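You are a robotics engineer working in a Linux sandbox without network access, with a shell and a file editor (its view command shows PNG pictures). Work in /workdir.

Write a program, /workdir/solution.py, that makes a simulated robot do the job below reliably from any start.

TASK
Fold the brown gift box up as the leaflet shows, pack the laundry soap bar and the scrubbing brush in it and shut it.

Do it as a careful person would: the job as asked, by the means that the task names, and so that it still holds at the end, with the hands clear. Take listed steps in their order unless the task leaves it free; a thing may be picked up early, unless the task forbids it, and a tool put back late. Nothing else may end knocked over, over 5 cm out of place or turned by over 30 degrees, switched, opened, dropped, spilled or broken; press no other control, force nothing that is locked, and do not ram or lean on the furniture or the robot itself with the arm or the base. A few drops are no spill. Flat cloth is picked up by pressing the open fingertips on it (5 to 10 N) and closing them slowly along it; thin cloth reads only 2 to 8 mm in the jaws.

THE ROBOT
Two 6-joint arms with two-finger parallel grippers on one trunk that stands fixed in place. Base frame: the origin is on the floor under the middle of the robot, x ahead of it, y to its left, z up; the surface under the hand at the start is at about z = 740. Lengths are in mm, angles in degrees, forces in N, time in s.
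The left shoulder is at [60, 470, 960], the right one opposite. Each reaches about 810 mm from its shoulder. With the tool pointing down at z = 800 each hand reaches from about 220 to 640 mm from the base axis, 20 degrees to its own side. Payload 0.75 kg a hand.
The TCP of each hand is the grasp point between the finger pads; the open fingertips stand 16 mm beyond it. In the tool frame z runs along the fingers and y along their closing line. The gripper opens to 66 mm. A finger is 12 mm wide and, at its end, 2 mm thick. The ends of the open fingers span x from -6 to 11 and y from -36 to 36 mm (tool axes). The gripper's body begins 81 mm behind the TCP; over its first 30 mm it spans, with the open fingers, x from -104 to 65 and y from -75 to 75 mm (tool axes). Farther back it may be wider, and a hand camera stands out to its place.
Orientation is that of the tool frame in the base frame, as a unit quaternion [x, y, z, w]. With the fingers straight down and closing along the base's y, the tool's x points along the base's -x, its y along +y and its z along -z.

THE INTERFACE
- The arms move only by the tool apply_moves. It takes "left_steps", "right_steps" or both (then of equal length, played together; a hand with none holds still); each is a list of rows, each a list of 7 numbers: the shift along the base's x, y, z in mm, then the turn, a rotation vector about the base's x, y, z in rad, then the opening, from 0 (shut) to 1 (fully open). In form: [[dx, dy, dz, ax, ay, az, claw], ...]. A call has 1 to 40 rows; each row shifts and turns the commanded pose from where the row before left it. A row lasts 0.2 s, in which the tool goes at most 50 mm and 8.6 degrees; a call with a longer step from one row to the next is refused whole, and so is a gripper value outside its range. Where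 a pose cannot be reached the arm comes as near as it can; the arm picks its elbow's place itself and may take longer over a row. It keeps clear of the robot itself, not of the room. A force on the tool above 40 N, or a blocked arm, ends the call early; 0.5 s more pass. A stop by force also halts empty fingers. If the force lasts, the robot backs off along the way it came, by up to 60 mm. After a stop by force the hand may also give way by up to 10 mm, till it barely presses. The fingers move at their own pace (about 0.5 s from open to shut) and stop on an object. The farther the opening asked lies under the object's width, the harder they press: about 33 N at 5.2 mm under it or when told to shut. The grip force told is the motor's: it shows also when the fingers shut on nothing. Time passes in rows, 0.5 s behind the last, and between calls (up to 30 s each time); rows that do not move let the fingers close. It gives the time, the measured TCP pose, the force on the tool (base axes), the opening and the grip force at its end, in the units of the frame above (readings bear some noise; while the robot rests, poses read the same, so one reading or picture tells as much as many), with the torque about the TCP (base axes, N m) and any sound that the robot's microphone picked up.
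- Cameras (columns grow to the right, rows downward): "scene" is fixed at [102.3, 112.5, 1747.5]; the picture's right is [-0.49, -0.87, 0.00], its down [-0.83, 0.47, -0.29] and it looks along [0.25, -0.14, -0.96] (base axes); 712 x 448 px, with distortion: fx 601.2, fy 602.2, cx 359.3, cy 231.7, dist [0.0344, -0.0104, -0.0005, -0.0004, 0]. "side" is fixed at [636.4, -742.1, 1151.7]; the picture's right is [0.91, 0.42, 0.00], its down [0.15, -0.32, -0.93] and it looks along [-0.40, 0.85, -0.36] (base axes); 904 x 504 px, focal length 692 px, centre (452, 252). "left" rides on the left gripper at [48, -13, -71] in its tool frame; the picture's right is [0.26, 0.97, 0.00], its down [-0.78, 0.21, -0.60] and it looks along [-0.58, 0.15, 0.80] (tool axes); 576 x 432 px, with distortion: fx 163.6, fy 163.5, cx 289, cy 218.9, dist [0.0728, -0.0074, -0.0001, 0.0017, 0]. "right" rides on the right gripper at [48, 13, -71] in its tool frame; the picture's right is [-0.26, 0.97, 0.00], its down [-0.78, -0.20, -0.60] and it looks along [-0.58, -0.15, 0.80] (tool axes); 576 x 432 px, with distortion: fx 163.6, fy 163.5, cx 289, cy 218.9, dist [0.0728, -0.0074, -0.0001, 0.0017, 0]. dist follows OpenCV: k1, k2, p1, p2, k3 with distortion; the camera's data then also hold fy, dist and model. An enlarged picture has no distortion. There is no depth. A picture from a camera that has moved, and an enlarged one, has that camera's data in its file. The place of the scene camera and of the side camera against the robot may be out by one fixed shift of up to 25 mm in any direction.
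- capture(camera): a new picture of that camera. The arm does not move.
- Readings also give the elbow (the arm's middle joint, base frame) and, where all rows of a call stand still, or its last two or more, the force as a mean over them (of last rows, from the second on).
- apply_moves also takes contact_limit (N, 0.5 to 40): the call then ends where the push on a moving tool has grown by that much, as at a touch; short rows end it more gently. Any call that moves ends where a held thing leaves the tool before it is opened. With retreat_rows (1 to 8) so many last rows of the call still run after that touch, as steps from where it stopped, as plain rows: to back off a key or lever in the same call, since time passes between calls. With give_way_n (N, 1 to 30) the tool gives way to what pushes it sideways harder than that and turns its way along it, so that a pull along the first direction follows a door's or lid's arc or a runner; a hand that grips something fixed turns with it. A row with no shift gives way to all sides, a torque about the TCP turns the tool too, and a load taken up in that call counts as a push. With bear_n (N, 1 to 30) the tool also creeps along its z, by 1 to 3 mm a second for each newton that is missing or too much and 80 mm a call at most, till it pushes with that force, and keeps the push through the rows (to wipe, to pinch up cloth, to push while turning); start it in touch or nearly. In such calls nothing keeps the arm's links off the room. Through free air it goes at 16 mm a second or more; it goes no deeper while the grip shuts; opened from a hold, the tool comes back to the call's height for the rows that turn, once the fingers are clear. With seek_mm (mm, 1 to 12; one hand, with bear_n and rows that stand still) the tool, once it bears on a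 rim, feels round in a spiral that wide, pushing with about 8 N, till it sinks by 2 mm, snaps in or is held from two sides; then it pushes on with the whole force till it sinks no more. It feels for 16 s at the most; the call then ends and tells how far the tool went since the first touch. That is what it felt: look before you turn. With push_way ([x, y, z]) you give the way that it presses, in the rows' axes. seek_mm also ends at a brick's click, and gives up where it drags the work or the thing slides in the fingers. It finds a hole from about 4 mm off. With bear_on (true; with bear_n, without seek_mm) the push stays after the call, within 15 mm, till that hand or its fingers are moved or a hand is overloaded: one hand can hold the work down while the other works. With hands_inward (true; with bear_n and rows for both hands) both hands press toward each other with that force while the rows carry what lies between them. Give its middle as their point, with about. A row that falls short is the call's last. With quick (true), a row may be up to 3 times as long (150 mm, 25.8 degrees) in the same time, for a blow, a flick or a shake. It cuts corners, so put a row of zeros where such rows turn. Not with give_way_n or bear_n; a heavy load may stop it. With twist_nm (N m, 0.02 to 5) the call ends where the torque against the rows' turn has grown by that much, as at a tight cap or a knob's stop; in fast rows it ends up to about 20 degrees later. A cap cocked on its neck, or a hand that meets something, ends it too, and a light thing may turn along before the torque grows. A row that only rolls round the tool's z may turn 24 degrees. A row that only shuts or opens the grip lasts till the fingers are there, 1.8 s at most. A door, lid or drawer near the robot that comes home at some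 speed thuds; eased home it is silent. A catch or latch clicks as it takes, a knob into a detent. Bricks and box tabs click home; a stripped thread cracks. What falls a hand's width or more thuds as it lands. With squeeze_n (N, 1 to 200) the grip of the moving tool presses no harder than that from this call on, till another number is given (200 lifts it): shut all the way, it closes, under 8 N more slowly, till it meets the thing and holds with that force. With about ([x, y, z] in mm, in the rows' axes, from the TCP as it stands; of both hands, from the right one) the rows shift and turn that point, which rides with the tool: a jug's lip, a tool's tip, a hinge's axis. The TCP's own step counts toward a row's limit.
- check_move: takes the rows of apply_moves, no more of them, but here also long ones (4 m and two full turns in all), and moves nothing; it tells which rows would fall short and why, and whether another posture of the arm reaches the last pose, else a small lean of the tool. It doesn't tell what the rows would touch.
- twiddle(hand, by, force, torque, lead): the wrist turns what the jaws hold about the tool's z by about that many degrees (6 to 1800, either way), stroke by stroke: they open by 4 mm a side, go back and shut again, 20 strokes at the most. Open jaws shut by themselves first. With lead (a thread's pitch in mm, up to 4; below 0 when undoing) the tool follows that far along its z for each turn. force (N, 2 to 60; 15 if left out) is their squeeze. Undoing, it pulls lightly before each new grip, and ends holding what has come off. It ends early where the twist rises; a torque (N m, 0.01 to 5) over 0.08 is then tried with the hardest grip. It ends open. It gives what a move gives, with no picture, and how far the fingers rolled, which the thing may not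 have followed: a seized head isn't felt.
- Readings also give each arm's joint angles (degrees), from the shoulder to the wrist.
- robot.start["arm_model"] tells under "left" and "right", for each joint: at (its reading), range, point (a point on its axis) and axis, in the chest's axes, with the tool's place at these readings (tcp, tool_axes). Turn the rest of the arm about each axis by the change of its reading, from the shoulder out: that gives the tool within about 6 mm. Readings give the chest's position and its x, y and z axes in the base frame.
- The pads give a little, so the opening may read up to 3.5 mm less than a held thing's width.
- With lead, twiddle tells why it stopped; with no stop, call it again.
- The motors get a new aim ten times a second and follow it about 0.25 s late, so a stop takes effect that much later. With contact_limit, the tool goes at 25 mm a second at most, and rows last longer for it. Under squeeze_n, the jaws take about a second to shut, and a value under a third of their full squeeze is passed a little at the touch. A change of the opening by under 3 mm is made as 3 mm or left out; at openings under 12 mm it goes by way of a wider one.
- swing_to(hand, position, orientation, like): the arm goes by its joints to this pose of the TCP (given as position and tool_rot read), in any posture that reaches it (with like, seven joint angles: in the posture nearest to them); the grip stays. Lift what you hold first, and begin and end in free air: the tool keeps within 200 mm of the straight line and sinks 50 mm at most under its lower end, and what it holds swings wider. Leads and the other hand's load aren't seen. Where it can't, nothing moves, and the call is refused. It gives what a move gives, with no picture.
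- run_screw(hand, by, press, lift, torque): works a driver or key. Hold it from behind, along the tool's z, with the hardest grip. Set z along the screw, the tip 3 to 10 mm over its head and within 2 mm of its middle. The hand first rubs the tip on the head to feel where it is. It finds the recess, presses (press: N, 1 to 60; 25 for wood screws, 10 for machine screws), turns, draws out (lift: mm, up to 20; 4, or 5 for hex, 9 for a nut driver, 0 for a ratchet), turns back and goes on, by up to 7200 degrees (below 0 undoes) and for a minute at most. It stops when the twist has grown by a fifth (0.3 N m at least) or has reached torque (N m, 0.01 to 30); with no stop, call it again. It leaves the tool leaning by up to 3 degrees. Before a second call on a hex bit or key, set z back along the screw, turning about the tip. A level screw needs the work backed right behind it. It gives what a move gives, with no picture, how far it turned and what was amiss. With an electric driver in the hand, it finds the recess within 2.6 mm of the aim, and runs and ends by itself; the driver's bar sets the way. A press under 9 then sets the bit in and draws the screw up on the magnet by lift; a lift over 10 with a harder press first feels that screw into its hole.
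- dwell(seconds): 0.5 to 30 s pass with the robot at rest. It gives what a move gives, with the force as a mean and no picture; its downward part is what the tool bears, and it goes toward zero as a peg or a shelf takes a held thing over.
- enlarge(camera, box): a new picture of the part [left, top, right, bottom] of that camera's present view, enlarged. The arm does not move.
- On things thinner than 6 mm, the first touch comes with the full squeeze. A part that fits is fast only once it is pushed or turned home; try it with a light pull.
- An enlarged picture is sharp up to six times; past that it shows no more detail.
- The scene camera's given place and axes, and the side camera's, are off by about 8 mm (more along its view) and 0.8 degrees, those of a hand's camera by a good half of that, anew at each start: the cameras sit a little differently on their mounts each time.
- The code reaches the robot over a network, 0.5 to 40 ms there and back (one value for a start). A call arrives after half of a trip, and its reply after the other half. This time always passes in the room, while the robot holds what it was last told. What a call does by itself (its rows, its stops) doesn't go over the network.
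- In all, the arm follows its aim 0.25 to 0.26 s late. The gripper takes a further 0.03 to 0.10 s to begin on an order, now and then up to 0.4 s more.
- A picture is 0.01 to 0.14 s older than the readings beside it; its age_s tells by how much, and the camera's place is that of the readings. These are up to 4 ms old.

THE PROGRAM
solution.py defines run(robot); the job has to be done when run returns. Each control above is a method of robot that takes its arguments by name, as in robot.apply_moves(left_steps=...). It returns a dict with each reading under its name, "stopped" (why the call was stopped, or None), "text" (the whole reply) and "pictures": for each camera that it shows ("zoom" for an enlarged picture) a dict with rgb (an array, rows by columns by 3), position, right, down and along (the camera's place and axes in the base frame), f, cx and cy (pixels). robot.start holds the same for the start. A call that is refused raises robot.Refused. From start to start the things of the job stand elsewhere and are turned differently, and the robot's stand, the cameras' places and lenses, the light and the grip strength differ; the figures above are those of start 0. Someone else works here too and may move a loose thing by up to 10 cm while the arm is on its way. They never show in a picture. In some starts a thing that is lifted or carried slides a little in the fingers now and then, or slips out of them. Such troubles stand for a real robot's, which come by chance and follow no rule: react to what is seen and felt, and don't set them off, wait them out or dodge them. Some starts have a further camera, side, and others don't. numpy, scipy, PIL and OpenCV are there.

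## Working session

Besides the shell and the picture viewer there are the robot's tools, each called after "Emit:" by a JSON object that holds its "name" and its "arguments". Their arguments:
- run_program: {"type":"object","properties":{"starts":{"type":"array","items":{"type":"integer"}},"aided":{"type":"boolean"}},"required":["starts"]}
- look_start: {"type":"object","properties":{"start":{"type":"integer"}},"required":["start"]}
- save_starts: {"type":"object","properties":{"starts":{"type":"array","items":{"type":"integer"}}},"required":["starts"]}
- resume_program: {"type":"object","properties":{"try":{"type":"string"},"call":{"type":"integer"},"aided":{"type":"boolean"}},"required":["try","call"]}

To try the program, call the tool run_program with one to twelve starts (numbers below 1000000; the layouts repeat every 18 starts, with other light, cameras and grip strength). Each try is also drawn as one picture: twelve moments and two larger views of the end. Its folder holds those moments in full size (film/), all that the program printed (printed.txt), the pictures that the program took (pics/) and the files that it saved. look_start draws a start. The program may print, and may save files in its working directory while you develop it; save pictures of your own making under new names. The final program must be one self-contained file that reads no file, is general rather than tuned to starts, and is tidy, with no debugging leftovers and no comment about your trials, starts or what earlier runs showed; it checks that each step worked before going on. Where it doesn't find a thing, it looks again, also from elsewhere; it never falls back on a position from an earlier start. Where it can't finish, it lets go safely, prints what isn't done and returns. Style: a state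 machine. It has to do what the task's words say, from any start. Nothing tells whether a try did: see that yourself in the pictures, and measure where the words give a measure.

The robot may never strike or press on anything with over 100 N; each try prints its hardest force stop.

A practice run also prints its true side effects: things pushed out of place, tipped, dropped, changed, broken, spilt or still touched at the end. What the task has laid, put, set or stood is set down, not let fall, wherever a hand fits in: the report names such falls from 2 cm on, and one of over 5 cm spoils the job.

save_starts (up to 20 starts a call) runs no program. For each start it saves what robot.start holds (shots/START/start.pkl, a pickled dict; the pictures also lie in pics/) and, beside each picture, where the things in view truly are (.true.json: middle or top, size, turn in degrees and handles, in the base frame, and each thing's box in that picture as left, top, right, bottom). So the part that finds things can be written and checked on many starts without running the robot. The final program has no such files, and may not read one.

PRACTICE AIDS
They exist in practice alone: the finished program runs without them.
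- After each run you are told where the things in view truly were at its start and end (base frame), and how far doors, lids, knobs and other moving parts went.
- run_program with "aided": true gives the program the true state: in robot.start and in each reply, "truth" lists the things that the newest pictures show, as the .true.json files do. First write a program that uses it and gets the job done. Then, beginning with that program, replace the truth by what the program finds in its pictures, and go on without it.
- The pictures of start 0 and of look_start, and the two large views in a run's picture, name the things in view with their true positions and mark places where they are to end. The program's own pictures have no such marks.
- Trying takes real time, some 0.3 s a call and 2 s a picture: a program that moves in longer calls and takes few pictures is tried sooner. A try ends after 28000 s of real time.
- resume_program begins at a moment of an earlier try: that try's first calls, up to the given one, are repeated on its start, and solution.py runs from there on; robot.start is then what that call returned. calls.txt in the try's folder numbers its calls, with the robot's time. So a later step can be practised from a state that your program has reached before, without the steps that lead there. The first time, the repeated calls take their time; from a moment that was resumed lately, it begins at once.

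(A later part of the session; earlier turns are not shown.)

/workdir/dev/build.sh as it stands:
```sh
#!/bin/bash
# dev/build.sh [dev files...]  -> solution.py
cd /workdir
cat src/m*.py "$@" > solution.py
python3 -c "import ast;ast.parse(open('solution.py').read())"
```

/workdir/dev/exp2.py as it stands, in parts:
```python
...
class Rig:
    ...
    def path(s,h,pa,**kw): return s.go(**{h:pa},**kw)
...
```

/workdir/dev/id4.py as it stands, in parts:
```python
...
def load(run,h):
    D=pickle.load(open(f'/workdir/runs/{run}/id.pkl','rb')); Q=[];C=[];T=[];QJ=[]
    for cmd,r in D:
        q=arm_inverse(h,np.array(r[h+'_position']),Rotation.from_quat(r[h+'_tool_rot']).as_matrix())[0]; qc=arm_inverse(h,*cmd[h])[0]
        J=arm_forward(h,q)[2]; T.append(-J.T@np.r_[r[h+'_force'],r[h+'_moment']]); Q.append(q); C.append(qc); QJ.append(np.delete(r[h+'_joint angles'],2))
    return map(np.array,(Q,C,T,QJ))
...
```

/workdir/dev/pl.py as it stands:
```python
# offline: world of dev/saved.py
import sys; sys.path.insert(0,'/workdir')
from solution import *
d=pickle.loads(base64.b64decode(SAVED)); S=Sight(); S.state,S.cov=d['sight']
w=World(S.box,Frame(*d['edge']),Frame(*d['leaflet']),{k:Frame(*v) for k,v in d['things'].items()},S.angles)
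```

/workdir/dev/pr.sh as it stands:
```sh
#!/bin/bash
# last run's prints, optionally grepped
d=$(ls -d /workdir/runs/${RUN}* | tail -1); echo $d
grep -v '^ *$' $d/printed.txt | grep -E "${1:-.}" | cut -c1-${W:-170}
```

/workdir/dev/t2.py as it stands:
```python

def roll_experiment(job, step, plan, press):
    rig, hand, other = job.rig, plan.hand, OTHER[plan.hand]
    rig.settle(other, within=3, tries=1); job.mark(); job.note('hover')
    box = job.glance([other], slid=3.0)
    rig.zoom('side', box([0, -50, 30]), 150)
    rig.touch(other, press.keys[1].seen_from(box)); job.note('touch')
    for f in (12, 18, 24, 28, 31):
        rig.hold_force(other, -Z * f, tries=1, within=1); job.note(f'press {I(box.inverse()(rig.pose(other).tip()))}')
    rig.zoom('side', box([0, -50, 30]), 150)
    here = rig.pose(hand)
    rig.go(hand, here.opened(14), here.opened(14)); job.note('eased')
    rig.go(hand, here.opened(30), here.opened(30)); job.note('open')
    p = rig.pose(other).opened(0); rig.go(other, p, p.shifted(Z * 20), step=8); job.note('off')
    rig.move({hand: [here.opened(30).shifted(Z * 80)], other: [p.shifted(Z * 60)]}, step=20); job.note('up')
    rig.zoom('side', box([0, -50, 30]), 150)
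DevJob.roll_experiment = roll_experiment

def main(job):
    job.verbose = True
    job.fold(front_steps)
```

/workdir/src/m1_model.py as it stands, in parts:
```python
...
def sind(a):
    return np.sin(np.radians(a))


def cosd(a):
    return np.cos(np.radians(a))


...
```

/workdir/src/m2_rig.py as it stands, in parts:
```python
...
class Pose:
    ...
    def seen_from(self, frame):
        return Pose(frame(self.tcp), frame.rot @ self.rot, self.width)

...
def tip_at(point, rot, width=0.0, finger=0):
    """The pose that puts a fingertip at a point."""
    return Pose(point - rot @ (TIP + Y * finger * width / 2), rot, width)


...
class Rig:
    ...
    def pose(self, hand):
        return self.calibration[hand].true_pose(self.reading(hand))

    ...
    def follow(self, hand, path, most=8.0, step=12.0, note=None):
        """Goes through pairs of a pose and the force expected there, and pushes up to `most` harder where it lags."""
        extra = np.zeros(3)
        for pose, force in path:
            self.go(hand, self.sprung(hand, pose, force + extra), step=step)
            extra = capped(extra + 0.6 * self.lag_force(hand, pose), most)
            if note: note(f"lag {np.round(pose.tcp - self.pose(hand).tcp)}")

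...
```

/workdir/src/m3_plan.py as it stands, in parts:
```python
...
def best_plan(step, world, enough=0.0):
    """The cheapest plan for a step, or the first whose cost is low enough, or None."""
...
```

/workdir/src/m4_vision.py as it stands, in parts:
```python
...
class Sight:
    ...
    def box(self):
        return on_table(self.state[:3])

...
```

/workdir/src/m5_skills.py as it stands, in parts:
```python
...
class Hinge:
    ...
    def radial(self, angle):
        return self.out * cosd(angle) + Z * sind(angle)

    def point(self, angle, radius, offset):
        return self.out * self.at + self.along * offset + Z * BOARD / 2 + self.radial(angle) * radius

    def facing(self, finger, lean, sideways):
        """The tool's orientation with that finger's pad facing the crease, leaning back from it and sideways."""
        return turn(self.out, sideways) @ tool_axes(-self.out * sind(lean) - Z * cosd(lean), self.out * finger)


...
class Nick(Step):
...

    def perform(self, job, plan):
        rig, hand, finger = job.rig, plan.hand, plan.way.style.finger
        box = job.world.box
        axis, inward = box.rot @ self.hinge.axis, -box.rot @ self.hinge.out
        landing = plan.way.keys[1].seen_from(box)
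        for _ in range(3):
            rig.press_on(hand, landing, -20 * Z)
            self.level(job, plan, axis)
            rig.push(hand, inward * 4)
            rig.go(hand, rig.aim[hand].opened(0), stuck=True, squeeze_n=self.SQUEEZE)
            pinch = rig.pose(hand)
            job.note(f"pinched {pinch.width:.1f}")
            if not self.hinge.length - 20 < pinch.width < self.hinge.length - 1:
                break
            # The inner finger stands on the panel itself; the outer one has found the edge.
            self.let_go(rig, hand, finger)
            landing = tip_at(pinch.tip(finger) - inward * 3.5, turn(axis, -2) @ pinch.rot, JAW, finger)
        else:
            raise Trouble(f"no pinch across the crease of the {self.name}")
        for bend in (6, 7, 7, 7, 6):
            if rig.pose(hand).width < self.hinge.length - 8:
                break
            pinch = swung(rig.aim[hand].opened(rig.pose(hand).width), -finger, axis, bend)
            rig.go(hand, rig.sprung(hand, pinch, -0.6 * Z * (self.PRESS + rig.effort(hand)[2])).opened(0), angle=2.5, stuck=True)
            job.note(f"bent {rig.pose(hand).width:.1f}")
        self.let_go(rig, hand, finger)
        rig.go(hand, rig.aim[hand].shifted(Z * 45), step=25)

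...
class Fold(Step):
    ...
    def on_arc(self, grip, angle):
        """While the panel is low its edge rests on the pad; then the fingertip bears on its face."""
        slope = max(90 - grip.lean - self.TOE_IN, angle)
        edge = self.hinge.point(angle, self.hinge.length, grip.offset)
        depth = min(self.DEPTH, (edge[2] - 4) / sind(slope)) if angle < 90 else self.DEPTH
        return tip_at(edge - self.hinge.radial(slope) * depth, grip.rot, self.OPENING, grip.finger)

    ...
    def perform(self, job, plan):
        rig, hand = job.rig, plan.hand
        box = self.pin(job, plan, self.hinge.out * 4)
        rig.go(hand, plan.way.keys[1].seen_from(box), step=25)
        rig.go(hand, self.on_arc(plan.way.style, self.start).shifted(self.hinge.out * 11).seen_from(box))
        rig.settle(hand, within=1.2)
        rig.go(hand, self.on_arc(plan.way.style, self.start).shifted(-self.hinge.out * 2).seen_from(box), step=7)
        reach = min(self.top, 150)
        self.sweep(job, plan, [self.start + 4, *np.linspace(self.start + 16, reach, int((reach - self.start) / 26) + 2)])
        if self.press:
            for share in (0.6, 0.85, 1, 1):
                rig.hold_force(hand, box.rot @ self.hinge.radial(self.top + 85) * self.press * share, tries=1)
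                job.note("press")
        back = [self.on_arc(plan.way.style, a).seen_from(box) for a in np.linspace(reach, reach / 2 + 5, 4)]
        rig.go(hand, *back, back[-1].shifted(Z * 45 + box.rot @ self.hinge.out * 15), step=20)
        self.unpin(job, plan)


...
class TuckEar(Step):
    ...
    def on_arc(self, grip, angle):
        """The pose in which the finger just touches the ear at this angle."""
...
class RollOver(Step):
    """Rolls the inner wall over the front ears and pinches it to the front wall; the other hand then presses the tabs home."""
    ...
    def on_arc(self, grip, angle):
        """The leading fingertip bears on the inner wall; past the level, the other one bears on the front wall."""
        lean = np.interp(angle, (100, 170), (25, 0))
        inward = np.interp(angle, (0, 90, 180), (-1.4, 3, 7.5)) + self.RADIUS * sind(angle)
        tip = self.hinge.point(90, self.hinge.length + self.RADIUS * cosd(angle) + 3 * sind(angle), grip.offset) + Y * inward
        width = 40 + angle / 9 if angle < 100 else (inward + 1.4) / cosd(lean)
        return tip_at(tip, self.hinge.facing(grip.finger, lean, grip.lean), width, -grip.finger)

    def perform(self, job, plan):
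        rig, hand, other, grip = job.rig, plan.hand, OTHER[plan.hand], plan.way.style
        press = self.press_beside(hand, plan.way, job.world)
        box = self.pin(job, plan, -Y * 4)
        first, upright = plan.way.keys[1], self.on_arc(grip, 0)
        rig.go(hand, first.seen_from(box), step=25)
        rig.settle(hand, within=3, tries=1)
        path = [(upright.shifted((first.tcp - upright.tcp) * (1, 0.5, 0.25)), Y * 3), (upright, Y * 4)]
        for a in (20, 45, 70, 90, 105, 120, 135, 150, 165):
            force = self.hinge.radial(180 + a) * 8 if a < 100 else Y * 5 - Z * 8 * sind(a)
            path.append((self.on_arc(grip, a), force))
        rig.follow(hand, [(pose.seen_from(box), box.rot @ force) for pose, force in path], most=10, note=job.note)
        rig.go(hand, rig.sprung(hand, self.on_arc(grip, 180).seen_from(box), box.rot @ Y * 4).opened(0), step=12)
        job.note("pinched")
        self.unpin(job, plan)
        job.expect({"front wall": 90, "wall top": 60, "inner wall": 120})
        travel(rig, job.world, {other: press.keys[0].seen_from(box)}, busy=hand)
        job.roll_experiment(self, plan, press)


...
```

Emit:
{"name": "resume_program", "arguments": {"try": "046_start15", "call": 354, "aided": true}}

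```text
start 15: the program ran to its end; ended at 470 s after 15 calls; force stops 1, the hardest at 42 N; side effects: gift box front is still touched; gift box inner is still touched; gift box back is still touched; picture: runs/047_start15/film.png
truly, at the start (base frame, mm): brown gift box middle [398.0, 58.0, 741.0], turned 38.0 degrees; laundry soap bar middle [357.0, -330.0, 754.0], turned 12.0 degrees; brown gift box inside top [397.0, 60.0, 743.0], turned 38.0 degrees; scrubbing brush middle [336.0, -225.0, 755.0], turned 8.0 degrees; brown gift box back wall middle [333.0, 141.0, 741.0], turned to -0.0 degrees (shut 90.0, open 0.0); brown gift box left back ear middle [240.0, 65.0, 741.0], turned to 0.0 degrees (shut 90.0, open 0.0); brown gift box left side middle [303.0, -16.0, 741.0], turned to 0.0 degrees (shut 90.0, open 0.0); brown gift box lid middle [271.0, 220.0, 741.0], turned to -0.0 degrees (shut 90.0, open 0.0); brown gift box right back ear middle [429.0, 213.0, 741.0], turned to 0.0 degrees (shut 90.0, open 0.0); brown gift box right side middle [493.0, 133.0, 741.0], turned to -0.0 degrees (shut 90.0, open 0.0); brown gift box left lid wing middle [184.0, 156.0, 741.0], turned to 0.0 degrees (shut 90.0, open 0.0); brown gift box left front ear middle [367.0, -96.0, 741.0], turned to -0.0 degrees (shut 90.0, open 0.0); brown gift box front wall middle [463.0, -24.0, 741.0], turned to -0.0 degrees (shut 90.0, open 0.0); brown gift box right lid wing middle [355.0, 290.0, 741.0], turned to 0.0 degrees (shut 90.0, open 0.0); brown gift box wall top middle [483.0, -50.0, 741.0], turned to -0.0 degrees (shut 90.0, open 0.0); brown gift box right front ear middle [556.0, 52.0, 741.0], turned to -0.0 degrees (shut 90.0, open 0.0)
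truly, at the end (base frame, mm): brown gift box middle [381.0, 39.0, 741.0], turned -19.0 degrees; laundry soap bar middle [357.0, -330.0, 754.0], turned 12.0 degrees; brown gift box inside top [382.0, 41.0, 743.0], turned -19.0 degrees; scrubbing brush middle [336.0, -225.0, 755.0], turned 8.0 degrees; brown gift box wall top middle [358.0, -28.0, 801.0], turned to 43.9 degrees (shut 90.0, open 0.0); brown gift box inner wall middle [368.0, 1.0, 801.0], turned to 47.2 degrees (shut 90.0, open 0.0); brown gift box back wall middle [417.0, 139.0, 741.0], turned to -0.0 degrees (shut 90.0, open 0.0); brown gift box front wall middle [356.0, -32.0, 770.0], turned to 92.5 degrees (shut 90.0, open 0.0); brown gift box left front ear middle [296.0, 3.0, 773.0], turned to 110.4 degrees (shut 90.0, open 0.0); brown gift box left back ear middle [343.0, 130.0, 774.0], turned to 91.5 degrees (shut 90.0, open 0.0); brown gift box lid middle [450.0, 233.0, 741.0], turned to 0.0 degrees (shut 90.0, open 0.0); brown gift box right front ear middle [426.0, -41.0, 773.0], turned to 115.3 degrees (shut 90.0, open 0.0); brown gift box left side middle [292.0, 71.0, 770.0], turned to 82.3 degrees (shut 90.0, open 0.0); brown gift box right back ear middle [467.0, 83.0, 774.0], turned to 97.5 degrees (shut 90.0, open 0.0); brown gift box left lid wing middle [348.0, 272.0, 742.0], turned to 0.1 degrees (shut 90.0, open 0.0); brown gift box right side middle [471.0, 8.0, 770.0], turned to 82.2 degrees (shut 90.0, open 0.0)
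truly, parts that move: brown gift box back wall turns from 90 (shut) to 0 (open) degrees: -0 at the start, -0.4 to 1 on the way, -0 at the end; brown gift box left back ear turns from 90 (shut) to 0 (open) degrees: 0 at the start, -70.5 to 172 on the way, 91.5 at the end; brown gift box left side turns from 90 (shut) to 0 (open) degrees: 0 at the start, 0 to 159.1 on the way, 82.3 at the end; brown gift box lid turns from 90 (shut) to 0 (open) degrees: -0 at the start, -0.2 to 0.1 on the way, 0 at the end; brown gift box right back ear turns from 90 (shut) to 0 (open) degrees: 0 at the start, -76 to 172 on the way, 97.5 at the end; brown gift box right side turns from 90 (shut) to 0 (open) degrees: -0 at the start, -0 to 160.8 on the way, 82.2 at the end; brown gift box left lid wing turns from 90 (shut) to 0 (open) degrees: 0 at the start, 0 to 0.1 on the way, 0.1 at the end; brown gift box left front ear turns from 90 (shut) to 0 (open) degrees: -0 at the start, -70.5 to 172 on the way, 110.4 at the end
```

```bash
cd /workdir; dev/pr.sh; ls runs/047*/pics | grep zoom.png | tail -5
```

```text
/workdir/runs/047_start15
   NOTE taken
== RollOver inner wall right cost 3.9 z -3,4,-8 tip -28,-203,52 anchor -25,120,3 0,0,-10
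   glance err -5,-1,0 iw-3
   glance err -8,-4,0 iw-3
   lag [-2. -2. -1.] tip -30,-164,76 F 2,4,-1 A 3,-3,-22 t=463 #362 (381,38,-20) fw=57 wt=4.4 iw=12 ls=81 lfe=95 lbe=92 rs=82? rfe=93 rbe=98
   lag [-1. -0. -1.] tip -30,-113,85 F 2,5,-2 A 2,-3,-22 t=464 #363 (381,38,-20^1) fw=85
   lag [-1. -1. -0.] tip -31,-99,82 F 1,8,-2 A 2,-3,-21 t=465 #364 (381,38,-20^1) fw=92 wt=8.7 iw=16 lfe=100 rfe=101
   lag [-0.  1.  3.] tip -31,-88,70 F 1,7,-5 A 2,-2,-21 t=466 #365 (381,38,-20) fw=93 wt=27 iw=23 bw=-0.0 lfe=109 rfe=112
   lag [0. 3. 5.] tip -32,-82,52 F 1,8,-8 A 1,-3,-20 t=467 #366 (381,38,-20) wt=56 lfe=111 rfe=115
   lag [-1.  3. -5.] tip -31,-80,46 F 2,17,-21 A 0,-1,-20 t=468 #367 (381,38,-20) wt=47 iw=41 rfe=117
   lag [ -3.  -3. -14.] tip -30,-75,45 F 3,24,-27 A 0,-3,-21 t=469 #368 (381,38,-20) wt=45 iw=44
e 1859, in carry_out
    step.perform(self, plan)
    ~~~~~~~~~~~~^^^^^^^^^^^^
  File "solution.py", line 1540, in perform
    rig.follow(hand, [(pose.seen_from(box), box.rot @ force) for pose, force in path], most=10, note=job.note)
    ~~~~~~~~~~^^^^^^^^^^^^^^^^^^^^^^^^^^^^^^^^^^^^^^^^^^^^^^^^^^^^^^^^^^^^^^^^^^^^^^^^^^^^^^^^^^^^^^^^^^^^^^^^
  File "solution.py", line 461, in follow
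    self.go(hand, self.sprung(hand, pose, force + extra), step=step)
    ~~~~~~~^^^^^^^^^^^^^^^^^^^^^^^^^^^^^^^^^^^^^^^^^^^^^^^^^^^^^^^^^
  File "solution.py", line 429, in go
    self.move({hand: poses}, **options)
    ~~~~~~~~~^^^^^^^^^^^^^^^^^^^^^^^^^^
  File "solution.py", line 426, in move
    raise Trouble(reply["stopped"])
<run_path>.Trouble: stopped in row 2 (right hand): the force on the tool passed its limit at 42 N (the readings are from after the stop); the commanded pose is now the me
END t=470 #369 (381,39,-19) fw=92 wt=44 iw=47 ls=82 lfe=110 lbe=92 rs=82 rfe=115 rbe=98
```

```bash
cd /workdir/dev; cat > tr.py <<'E'
# usage: tr.py RUN name.. : turning points of crease angles
import sys,glob,pickle
d=sorted(glob.glob('/workdir/runs/'+sys.argv[1]+'*'))[-1]; log=pickle.load(open(d+'/log.pkl','rb')); n0=len(open(d+'/calls.txt').readlines())-len(log)+1
for name in sys.argv[2:]:
    out=[]
    for n,(_,r) in enumerate(log,n0):
        for t in r.get('truth') or []:
            if t['name']=='brown gift box '+name and (not out or abs(t['now']-out[-1][1])>.7): out.append((n,t['now']))
    print(name,' '.join(f'{v:.0f}' for n,v in out))
E
python3 tr.py 046 'left side' 'right side' 'left front ear' 'front wall';python3 tr.py 038 'left side' 'right side'; python3 tr.py 039 'left side' 'right side' 'front wall' 'wall top' 'inner wall' 'left front ear'
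```

```text
left side 10 15 26 48 65 87 106 128 143 146 148 153 159 86 89 90 89 82 76 77 79 79 83 86 90 85 80 68 64 63 69 73 88 91 92 81
right side 12 14 26 35 49 57 85 110 132 140 144 148 153 161 85 88 89 86 82 83 84 83 73 57 51 69 72 92 82
left front ear 0 -15 -26 -31 -49 -70 -33 -18 6 37 63 86 110 171 172 96
front wall 0 9 24 41 62 81 38
left side 84 86 88 90 82 79 80 85 89 92 84 73 67 68 70
right side 85 87 92 82 84 78 64 69 72 74 68 63 62 70
left side 67 84 89 92 84 83 84 85 86 87 85 90
right side 70 88 92 79 92 82 81 82 83 85 86 87 86 90
front wall 0 1 18 34 57 78 36 53 81 91 92 91 89 90 51 48 49 58 56
wall top -0 4 0 4 8 11 13 0 -1 -2 -2 0 2 6 9 10 9 0 9 10 11 9 1 5 9 25 38 27 26 30 36 41 43 46 46 22 24 23 26 32
inner wall 0 5 9 0 4 7 11 16 22 4 4 3 4 9 13 17 23 31 9 8 24 24 22 21 12 17 20 30 52 80 88 94 102 106 110 114 116 122 70 82 70 84 88
left front ear 86 88 86 88 92 102 100 96 95 93 92 90 86 103 95
```

```bash
cd /workdir; python3 - <<'E'
p='src/m5_skills.py'; s=open(p).read()
s=s.replace("for a in np.linspace(reach, reach / 2 + 5, 4)]","for a in np.linspace(reach, self.result[self.name] - 9, 4)]")
a=s.index('''        """The leading fingertip bears on the inner wall; past'''); b=s.index("    def perform(self, job, plan):\n        rig, hand, other, grip")
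s=s[:a]+'''        """The leading fingertip bears on the inner wall, and the other one backs the front wall in the end.

        Midway the front wall is let back, so that the sides can come upright when the ears are pressed down.
        """
        lean, back = np.interp(angle, (100, 170), (25, 0)), np.interp(angle, (40, 75, 115, 160), (0, 8, 8, 0))
        inward = np.interp(angle, (0, 90, 180), (-1.4, 3, 7.5)) + self.RADIUS * sind(angle)
        tip = self.hinge.point(90, self.hinge.length + self.RADIUS * cosd(angle) + 3 * sind(angle), grip.offset)
        width = max(np.interp(angle, (0, 90, 130), (40, 54, 0)), (inward + 3.5) / cosd(lean))
        return tip_at(tip + Y * (inward - back), self.hinge.facing(grip.finger, lean, grip.lean), width, -grip.finger)

'''+s[b:]
s=s.replace('''            force = self.hinge.radial(180 + a) * 8 if a < 100 else Y * 5 - Z * 8 * sind(a)
            path.append((self.on_arc(grip, a), force))
        rig.follow(hand, [(pose.seen_from(box), box.rot @ force) for pose, force in path], most=10,''','''            path.append((self.on_arc(grip, a), self.hinge.radial(180 + a) * 7 + Y * np.interp(a, (40, 70, 100, 150), (0, -3, 0, 5))))
        rig.follow(hand, [(pose.seen_from(box), box.rot @ force) for pose, force in path], most=6,''')
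s=s.replace("for a in (20, 45, 70, 90, 105, 120, 135, 150, 165):","for a in (20, 45, 65, 80, 92, 105, 120, 135, 150, 165):")
open(p,'w').write(s)
E
dev/build.sh dev/harness.py dev/saved.py dev/t2.py; cd dev; python3 -c "
from pl import *
s=RollOver(w.angles); p=best_plan(s,w); print(p and (p.cost,p.hand,p.way.style.offset,p.way.style.lean,p.anchor.style))"
```

```text
(np.float64(3.8667533582648668), 'right', -25, -22, array([-25. , 120. ,   2.8]))
```

Emit:
{"name": "resume_program", "arguments": {"try": "046_start15", "call": 354, "aided": true}}

```text
start 15: the program ran to its end; ended at 501 s after 43 calls; force stops 0; side effects: gift box front is still touched; gift box inner is still touched; gift box lid is still touched; gift box left dust is still touched; picture: runs/048_start15/film.png
truly, at the start (base frame, mm): brown gift box middle [398.0, 58.0, 741.0], turned 38.0 degrees; laundry soap bar middle [357.0, -330.0, 754.0], turned 12.0 degrees; brown gift box inside top [397.0, 60.0, 743.0], turned 38.0 degrees; scrubbing brush middle [336.0, -225.0, 755.0], turned 8.0 degrees; brown gift box back wall middle [333.0, 141.0, 741.0], turned to -0.0 degrees (shut 90.0, open 0.0); brown gift box left back ear middle [240.0, 65.0, 741.0], turned to 0.0 degrees (shut 90.0, open 0.0); brown gift box left side middle [303.0, -16.0, 741.0], turned to 0.0 degrees (shut 90.0, open 0.0); brown gift box lid middle [271.0, 220.0, 741.0], turned to -0.0 degrees (shut 90.0, open 0.0); brown gift box right back ear middle [429.0, 213.0, 741.0], turned to 0.0 degrees (shut 90.0, open 0.0); brown gift box right side middle [493.0, 133.0, 741.0], turned to -0.0 degrees (shut 90.0, open 0.0); brown gift box left lid wing middle [184.0, 156.0, 741.0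], turned to 0.0 degrees (shut 90.0, open 0.0); brown gift box left front ear middle [367.0, -96.0, 741.0], turned to -0.0 degrees (shut 90.0, open 0.0); brown gift box front wall middle [463.0, -24.0, 741.0], turned to -0.0 degrees (shut 90.0, open 0.0); brown gift box right lid wing middle [355.0, 290.0, 741.0], turned to 0.0 degrees (shut 90.0, open 0.0); brown gift box wall top middle [483.0, -50.0, 741.0], turned to -0.0 degrees (shut 90.0, open 0.0); brown gift box right front ear middle [556.0, 52.0, 741.0], turned to -0.0 degrees (shut 90.0, open 0.0)
truly, at the end (base frame, mm): brown gift box middle [268.0, -88.0, 937.0], turned 21.0 degrees; laundry soap bar middle [357.0, -330.0, 754.0], turned 12.0 degrees; brown gift box inside top [267.0, -87.0, 939.0], turned 21.0 degrees; scrubbing brush middle [336.0, -225.0, 755.0], turned 8.0 degrees; brown gift box wall top middle [271.0, -174.0, 979.0], turned to 50.2 degrees (shut 90.0, open 0.0); brown gift box inner wall middle [279.0, -158.0, 959.0], turned to 117.3 degrees (shut 90.0, open 0.0); brown gift box front wall middle [287.0, -167.0, 954.0], turned to 89.8 degrees (shut 90.0, open 0.0); brown gift box right lid wing middle [292.0, 139.0, 977.0], turned to 0.0 degrees (shut 90.0, open 0.0); brown gift box left front ear middle [236.0, -183.0, 919.0], turned to 89.6 degrees (shut 90.0, open 0.0); brown gift box lid middle [209.0, 103.0, 917.0], turned to -7.8 degrees (shut 90.0, open 0.0); brown gift box right front ear middle [333.0, -145.0, 990.0], turned to 89.6 degrees (shut 90.0, open 0.0); brown gift box lid flap middle [192.0, 193.0, 891.0], turned to 0.3 degrees (shut 90.0, open 0.0); brown gift box left side middle [183.0, -125.0, 909.0], turned to 88.0 degrees (shut 90.0, open 0.0); brown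 gift box right side middle [326.0, -70.0, 1013.0], turned to 88.0 degrees (shut 90.0, open 0.0); brown gift box back wall middle [229.0, 8.0, 940.0], turned to -17.5 degrees (shut 90.0, open 0.0); brown gift box left back ear middle [170.0, -43.0, 933.0], turned to 71.9 degrees (shut 90.0, open 0.0)
truly, parts that move: brown gift box back wall turns from 90 (shut) to 0 (open) degrees: -0 at the start, -17.5 to 0.9 on the way, -17.5 at the end; brown gift box left back ear turns from 90 (shut) to 0 (open) degrees: 0 at the start, 0 to 91.5 on the way, 71.9 at the end; brown gift box left side turns from 90 (shut) to 0 (open) degrees: 0 at the start, 0 to 88.4 on the way, 88 at the end; brown gift box lid turns from 90 (shut) to 0 (open) degrees: -0 at the start, -7.8 to 1.1 on the way, -7.8 at the end; brown gift box right back ear turns from 90 (shut) to 0 (open) degrees: 0 at the start, 0 to 97.5 on the way, 97.3 at the end; brown gift box right side turns from 90 (shut) to 0 (open) degrees: -0 at the start, -0 to 88.4 on the way, 88 at the end; brown gift box left lid wing turns from 90 (shut) to 0 (open) degrees: 0 at the start, 0 to 0.1 on the way, 0.1 at the end; brown gift box left front ear turns from 90 (shut) to 0 (open) degrees: -0 at the start, -0 to 107.8 on the way, 89.6 at the end
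```

```bash
cd /workdir; dev/pr.sh; ls runs/048*/pics | grep zoom.png | tail -5
```

```text
/workdir/runs/048_start15
   NOTE taken
== RollOver inner wall right cost 3.9 z -3,4,-8 tip -28,-203,52 anchor -25,120,3 0,0,-10
   glance err -5,-1,0 iw-3
   glance err -7,-4,0 iw-3
   lag [-1. -2. -1.] tip -31,-165,76 F 2,4,-1 A -0,-3,-22 t=463 #362 (382,37,-20) fw=57 wt=4.3 iw=12 ls=81 lfe=95 lbe=92 rs=82? rfe=93 rbe=98
   lag [-0. -1. -1.] tip -32,-113,85 F 2,7,-1 A 1,-3,-21 t=465 #363 (382,37,-20^1) fw=85
   lag [ 0. -1.  0.] tip -32,-100,81 F 2,7,-1 A 2,-3,-20 t=466 #364 (382,37,-20) fw=92 wt=8.9 iw=16 lfe=100 rfe=101
   lag [1. 1. 2.] tip -33,-91,70 F 3,5,-5 A 0,-2,-20 t=466 #365 (382,37,-20) fw=93 wt=25 iw=23 lfe=108 rfe=110
   lag [0. 0. 3.] tip -33,-89,56 F 2,3,-7 A -1,-2,-20 t=467 #366 (382,37,-20) fw=91 wt=49 lfe=98 rfe=97
   lag [1. 2. 3.] tip -34,-90,46 F -1,-2,-9 A 0,-3,-20 t=468 #367 (382,37,-20) fw=88 wt=46 iw=50 lfe=93 rfe=93
   lag [1. 2. 1.] tip -33,-90,37 F 2,4,-9 A -0,-2,-21 t=469 #368 (382,37,-20) fw=91 wt=39 iw=66 ls=82 lfe=95 rfe=95
   lag [-0.  0. -1.] tip -32,-88,32 F 2,5,-10 A -1,-3,-19 t=470 #369 (382,37,-20) wt=36 iw=82 lfe=94 rfe=94
   lag [-1. -3. -4.] tip -30,-84,30 F 2,2,-10 A -0,-3,-20 t=471 #370 (382,37,-20) wt=35 iw=92 ls=83 lfe=93 rs=83 rfe=93
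   lag [-2. -4. -7.] tip -27,-80,30 F 2,2,-14 A 0,-3,-20 t=472 #371 (382,37,-20) fw=90 wt=35 iw=98 lfe=91 rfe=91
   lag [-2. -5. -9.] tip -26,-77,28 F 0,1,-17 A -1,-3,-22 t=473 #372 (382,37,-20) wt=38 iw=106 ls=85 lfe=90 rs=85 rfe=90
   lag [-2. -4. -8.] tip -25,-77,26 F 1,2,-17 A 0,-4,-20 t=475 #373 (382,37,-20) wt=44 iw=111 ls=86 rs=86
   pinched tip -25,-76,27 F -0,6,0 A 2,-5,-20 t=476 #374 (382,37,-20^1) wt=50 iw=115 bw=0.8 ls=87 rs=87
   hover tip -28,-71,27 F 2,5,0 A 3,-5,-0 t=485 #378 (382,44,-20^2) fw=90 wt=59 iw=120 bw=-1.4 ls=88 rs=88
   glance err -3,-11,-1 fw+4 ls-4 lfe+4 rs-5
   touch tip -29,-74,27 F 1,6,3 A 2,-2,-8 t=487 #382 (383,43,-19^2) 
   press -69,-71,65 tip -29,-74,27 F 0,5,3 A -1,-0,-13 t=488 #383 (383,43,-19^2) 
   press -69,-71,65 tip -29,-74,27 F 1,6,4 A 1,-0,-18 t=489 #384 (383,43,-19^2) 
   press -69,-71,65 tip -29,-74,27 F 1,4,4 A 1,-1,-20 t=490 #385 (383,43,-19^2) 
   press -69,-70,64 tip -29,-74,27 F 2,5,5 A -1,1,-24 t=490 #386 (383,43,-19^2) 
   NOTE left hand out of reach, approached as far as the arm can: row 1 (row 1: the arm would meet the robot's body; short by 7.0 mm and 1.0 degrees)
   press -69,-70,64 tip -29,-74,27 F 2,5,5 A -1,-0,-24 t=491 #387 (383,43,-19^2) 
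   eased tip -30,-76,27 F -4,-11,1 A -3,2,-24 t=492 #389 (382,42,-20) wt=71 iw=102 bw=0.0
   open tip -30,-85,25 F -2,-7,2 A -2,0,-22 t=493 #390 (382,42,-20) 
   off tip -30,-84,26 F -2,-7,1 A -1,0,3 t=496 #391 (379,35,-20) fw=88 wt=56 iw=98 ls=88 rs=88
   up tip -29,-86,101 F 0,-2,4 A -1,1,3 t=497 #392 (377,27,-18^11) fw=87 wt=49 iw=94 bw=0.9 l=1.1
   done t=501 #397 (268,-88,21^35) fw=90 wt=50 iw=117 bw=-18 l=-7.8 ls=88 lfe=90 lbe=72 rs=88 rfe=90 rbe=97? | err 111,121,-42 wt+40 iw-27 bw+17 l+8 ls-4 lfe+4 lbe+19 rs-
Traceback (most recent call last):
  File "solution.py", line 1992, in run
    try: main(job)
         ~~~~^^^^^
  File "solution.py", line 2020, in main
    job.fold(front_steps)
    ~~~~~~~~^^^^^^^^^^^^^
  File "solution.py", line 1887, in fold
    self.carry_out(step, plan)
    ~~~~~~~~~~~~~~^^^^^^^^^^^^
  File "solution.py", line 1975, in carry_out
    super().carry_out(step, plan)
    ~~~~~~~~~~~~~~~~~^^^^^^^^^^^^
  File "solution.py", line 1863, in carry_out
    self.survey()
    ~~~~~~~~~~~^^
  File "solution.py", line 1961, in survey
    try: super().survey(**k)
         ~~~~~~~~~~~~~~^^^^^
  File "solution.py", line 1822, in survey
    self.sight.track(views, doubtful)
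    ~~~~~~~~~~~~~~~~^^^^^^^^^^^^^^^^^
  File "solution.py", line 1138, in track
    raise Trouble("the box is not to be seen")
<run_path>.Trouble: the box is not to be seen
END t=501 #397 (268,-88,21^35) fw=90 wt=50 iw=117 bw=-18 l=-7.8 ls=88 lfe=90 lbe=72 rs=88 rfe=90 rbe=97?
424_zoom.png
432_zoom.png
437_zoom.png
439_zoom.png
```

```bash
cd /workdir && wc -l src/*.py dev/*.py
```

```text
   267 src/m1_model.py
   225 src/m2_rig.py
   198 src/m3_plan.py
   460 src/m4_vision.py
   405 src/m5_skills.py
   124 src/m6_slide.py
   211 src/m7_job.py
    14 dev/creep.py
    21 dev/dry.py
    19 dev/e1.py
    34 dev/e2.py
    35 dev/e3.py
    23 dev/e4.py
    43 dev/e5.py
    20 dev/e6.py
    10 dev/e7.py
   102 dev/exp2.py
    68 dev/exp_lib.py
    23 dev/feas.py
    20 dev/handview.py
   107 dev/harness.py
    23 dev/id1.py
    15 dev/id2.py
    16 dev/id3.py
    28 dev/id4.py
     6 dev/id5.py
    23 dev/id6.py
    21 dev/id7.py
    11 dev/jl.py
    27 dev/kin.py
    14 dev/lg.py
    19 dev/mont.py
     5 dev/pl.py
     5 dev/resume.py
    14 dev/rt.py
     2 dev/saved.py
    16 dev/sv.py
     6 dev/t1.py
    21 dev/t2.py
    40 dev/t3.py
    33 dev/t4.py
    13 dev/top.py
     9 dev/tr.py
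    25 dev/util.py
     6 dev/v1.py
    24 dev/v10.py
    22 dev/v11.py
    12 dev/v12.py
     8 dev/v13.py
    18 dev/v14.py
    31 dev/v2.py
    39 dev/v3.py
    15 dev/v4.py
    28 dev/v5.py
    48 dev/v6.py
    61 dev/v7.py
    11 dev/v8.py
    14 dev/v9.py
    35 dev/vt.py
  3193 total
```

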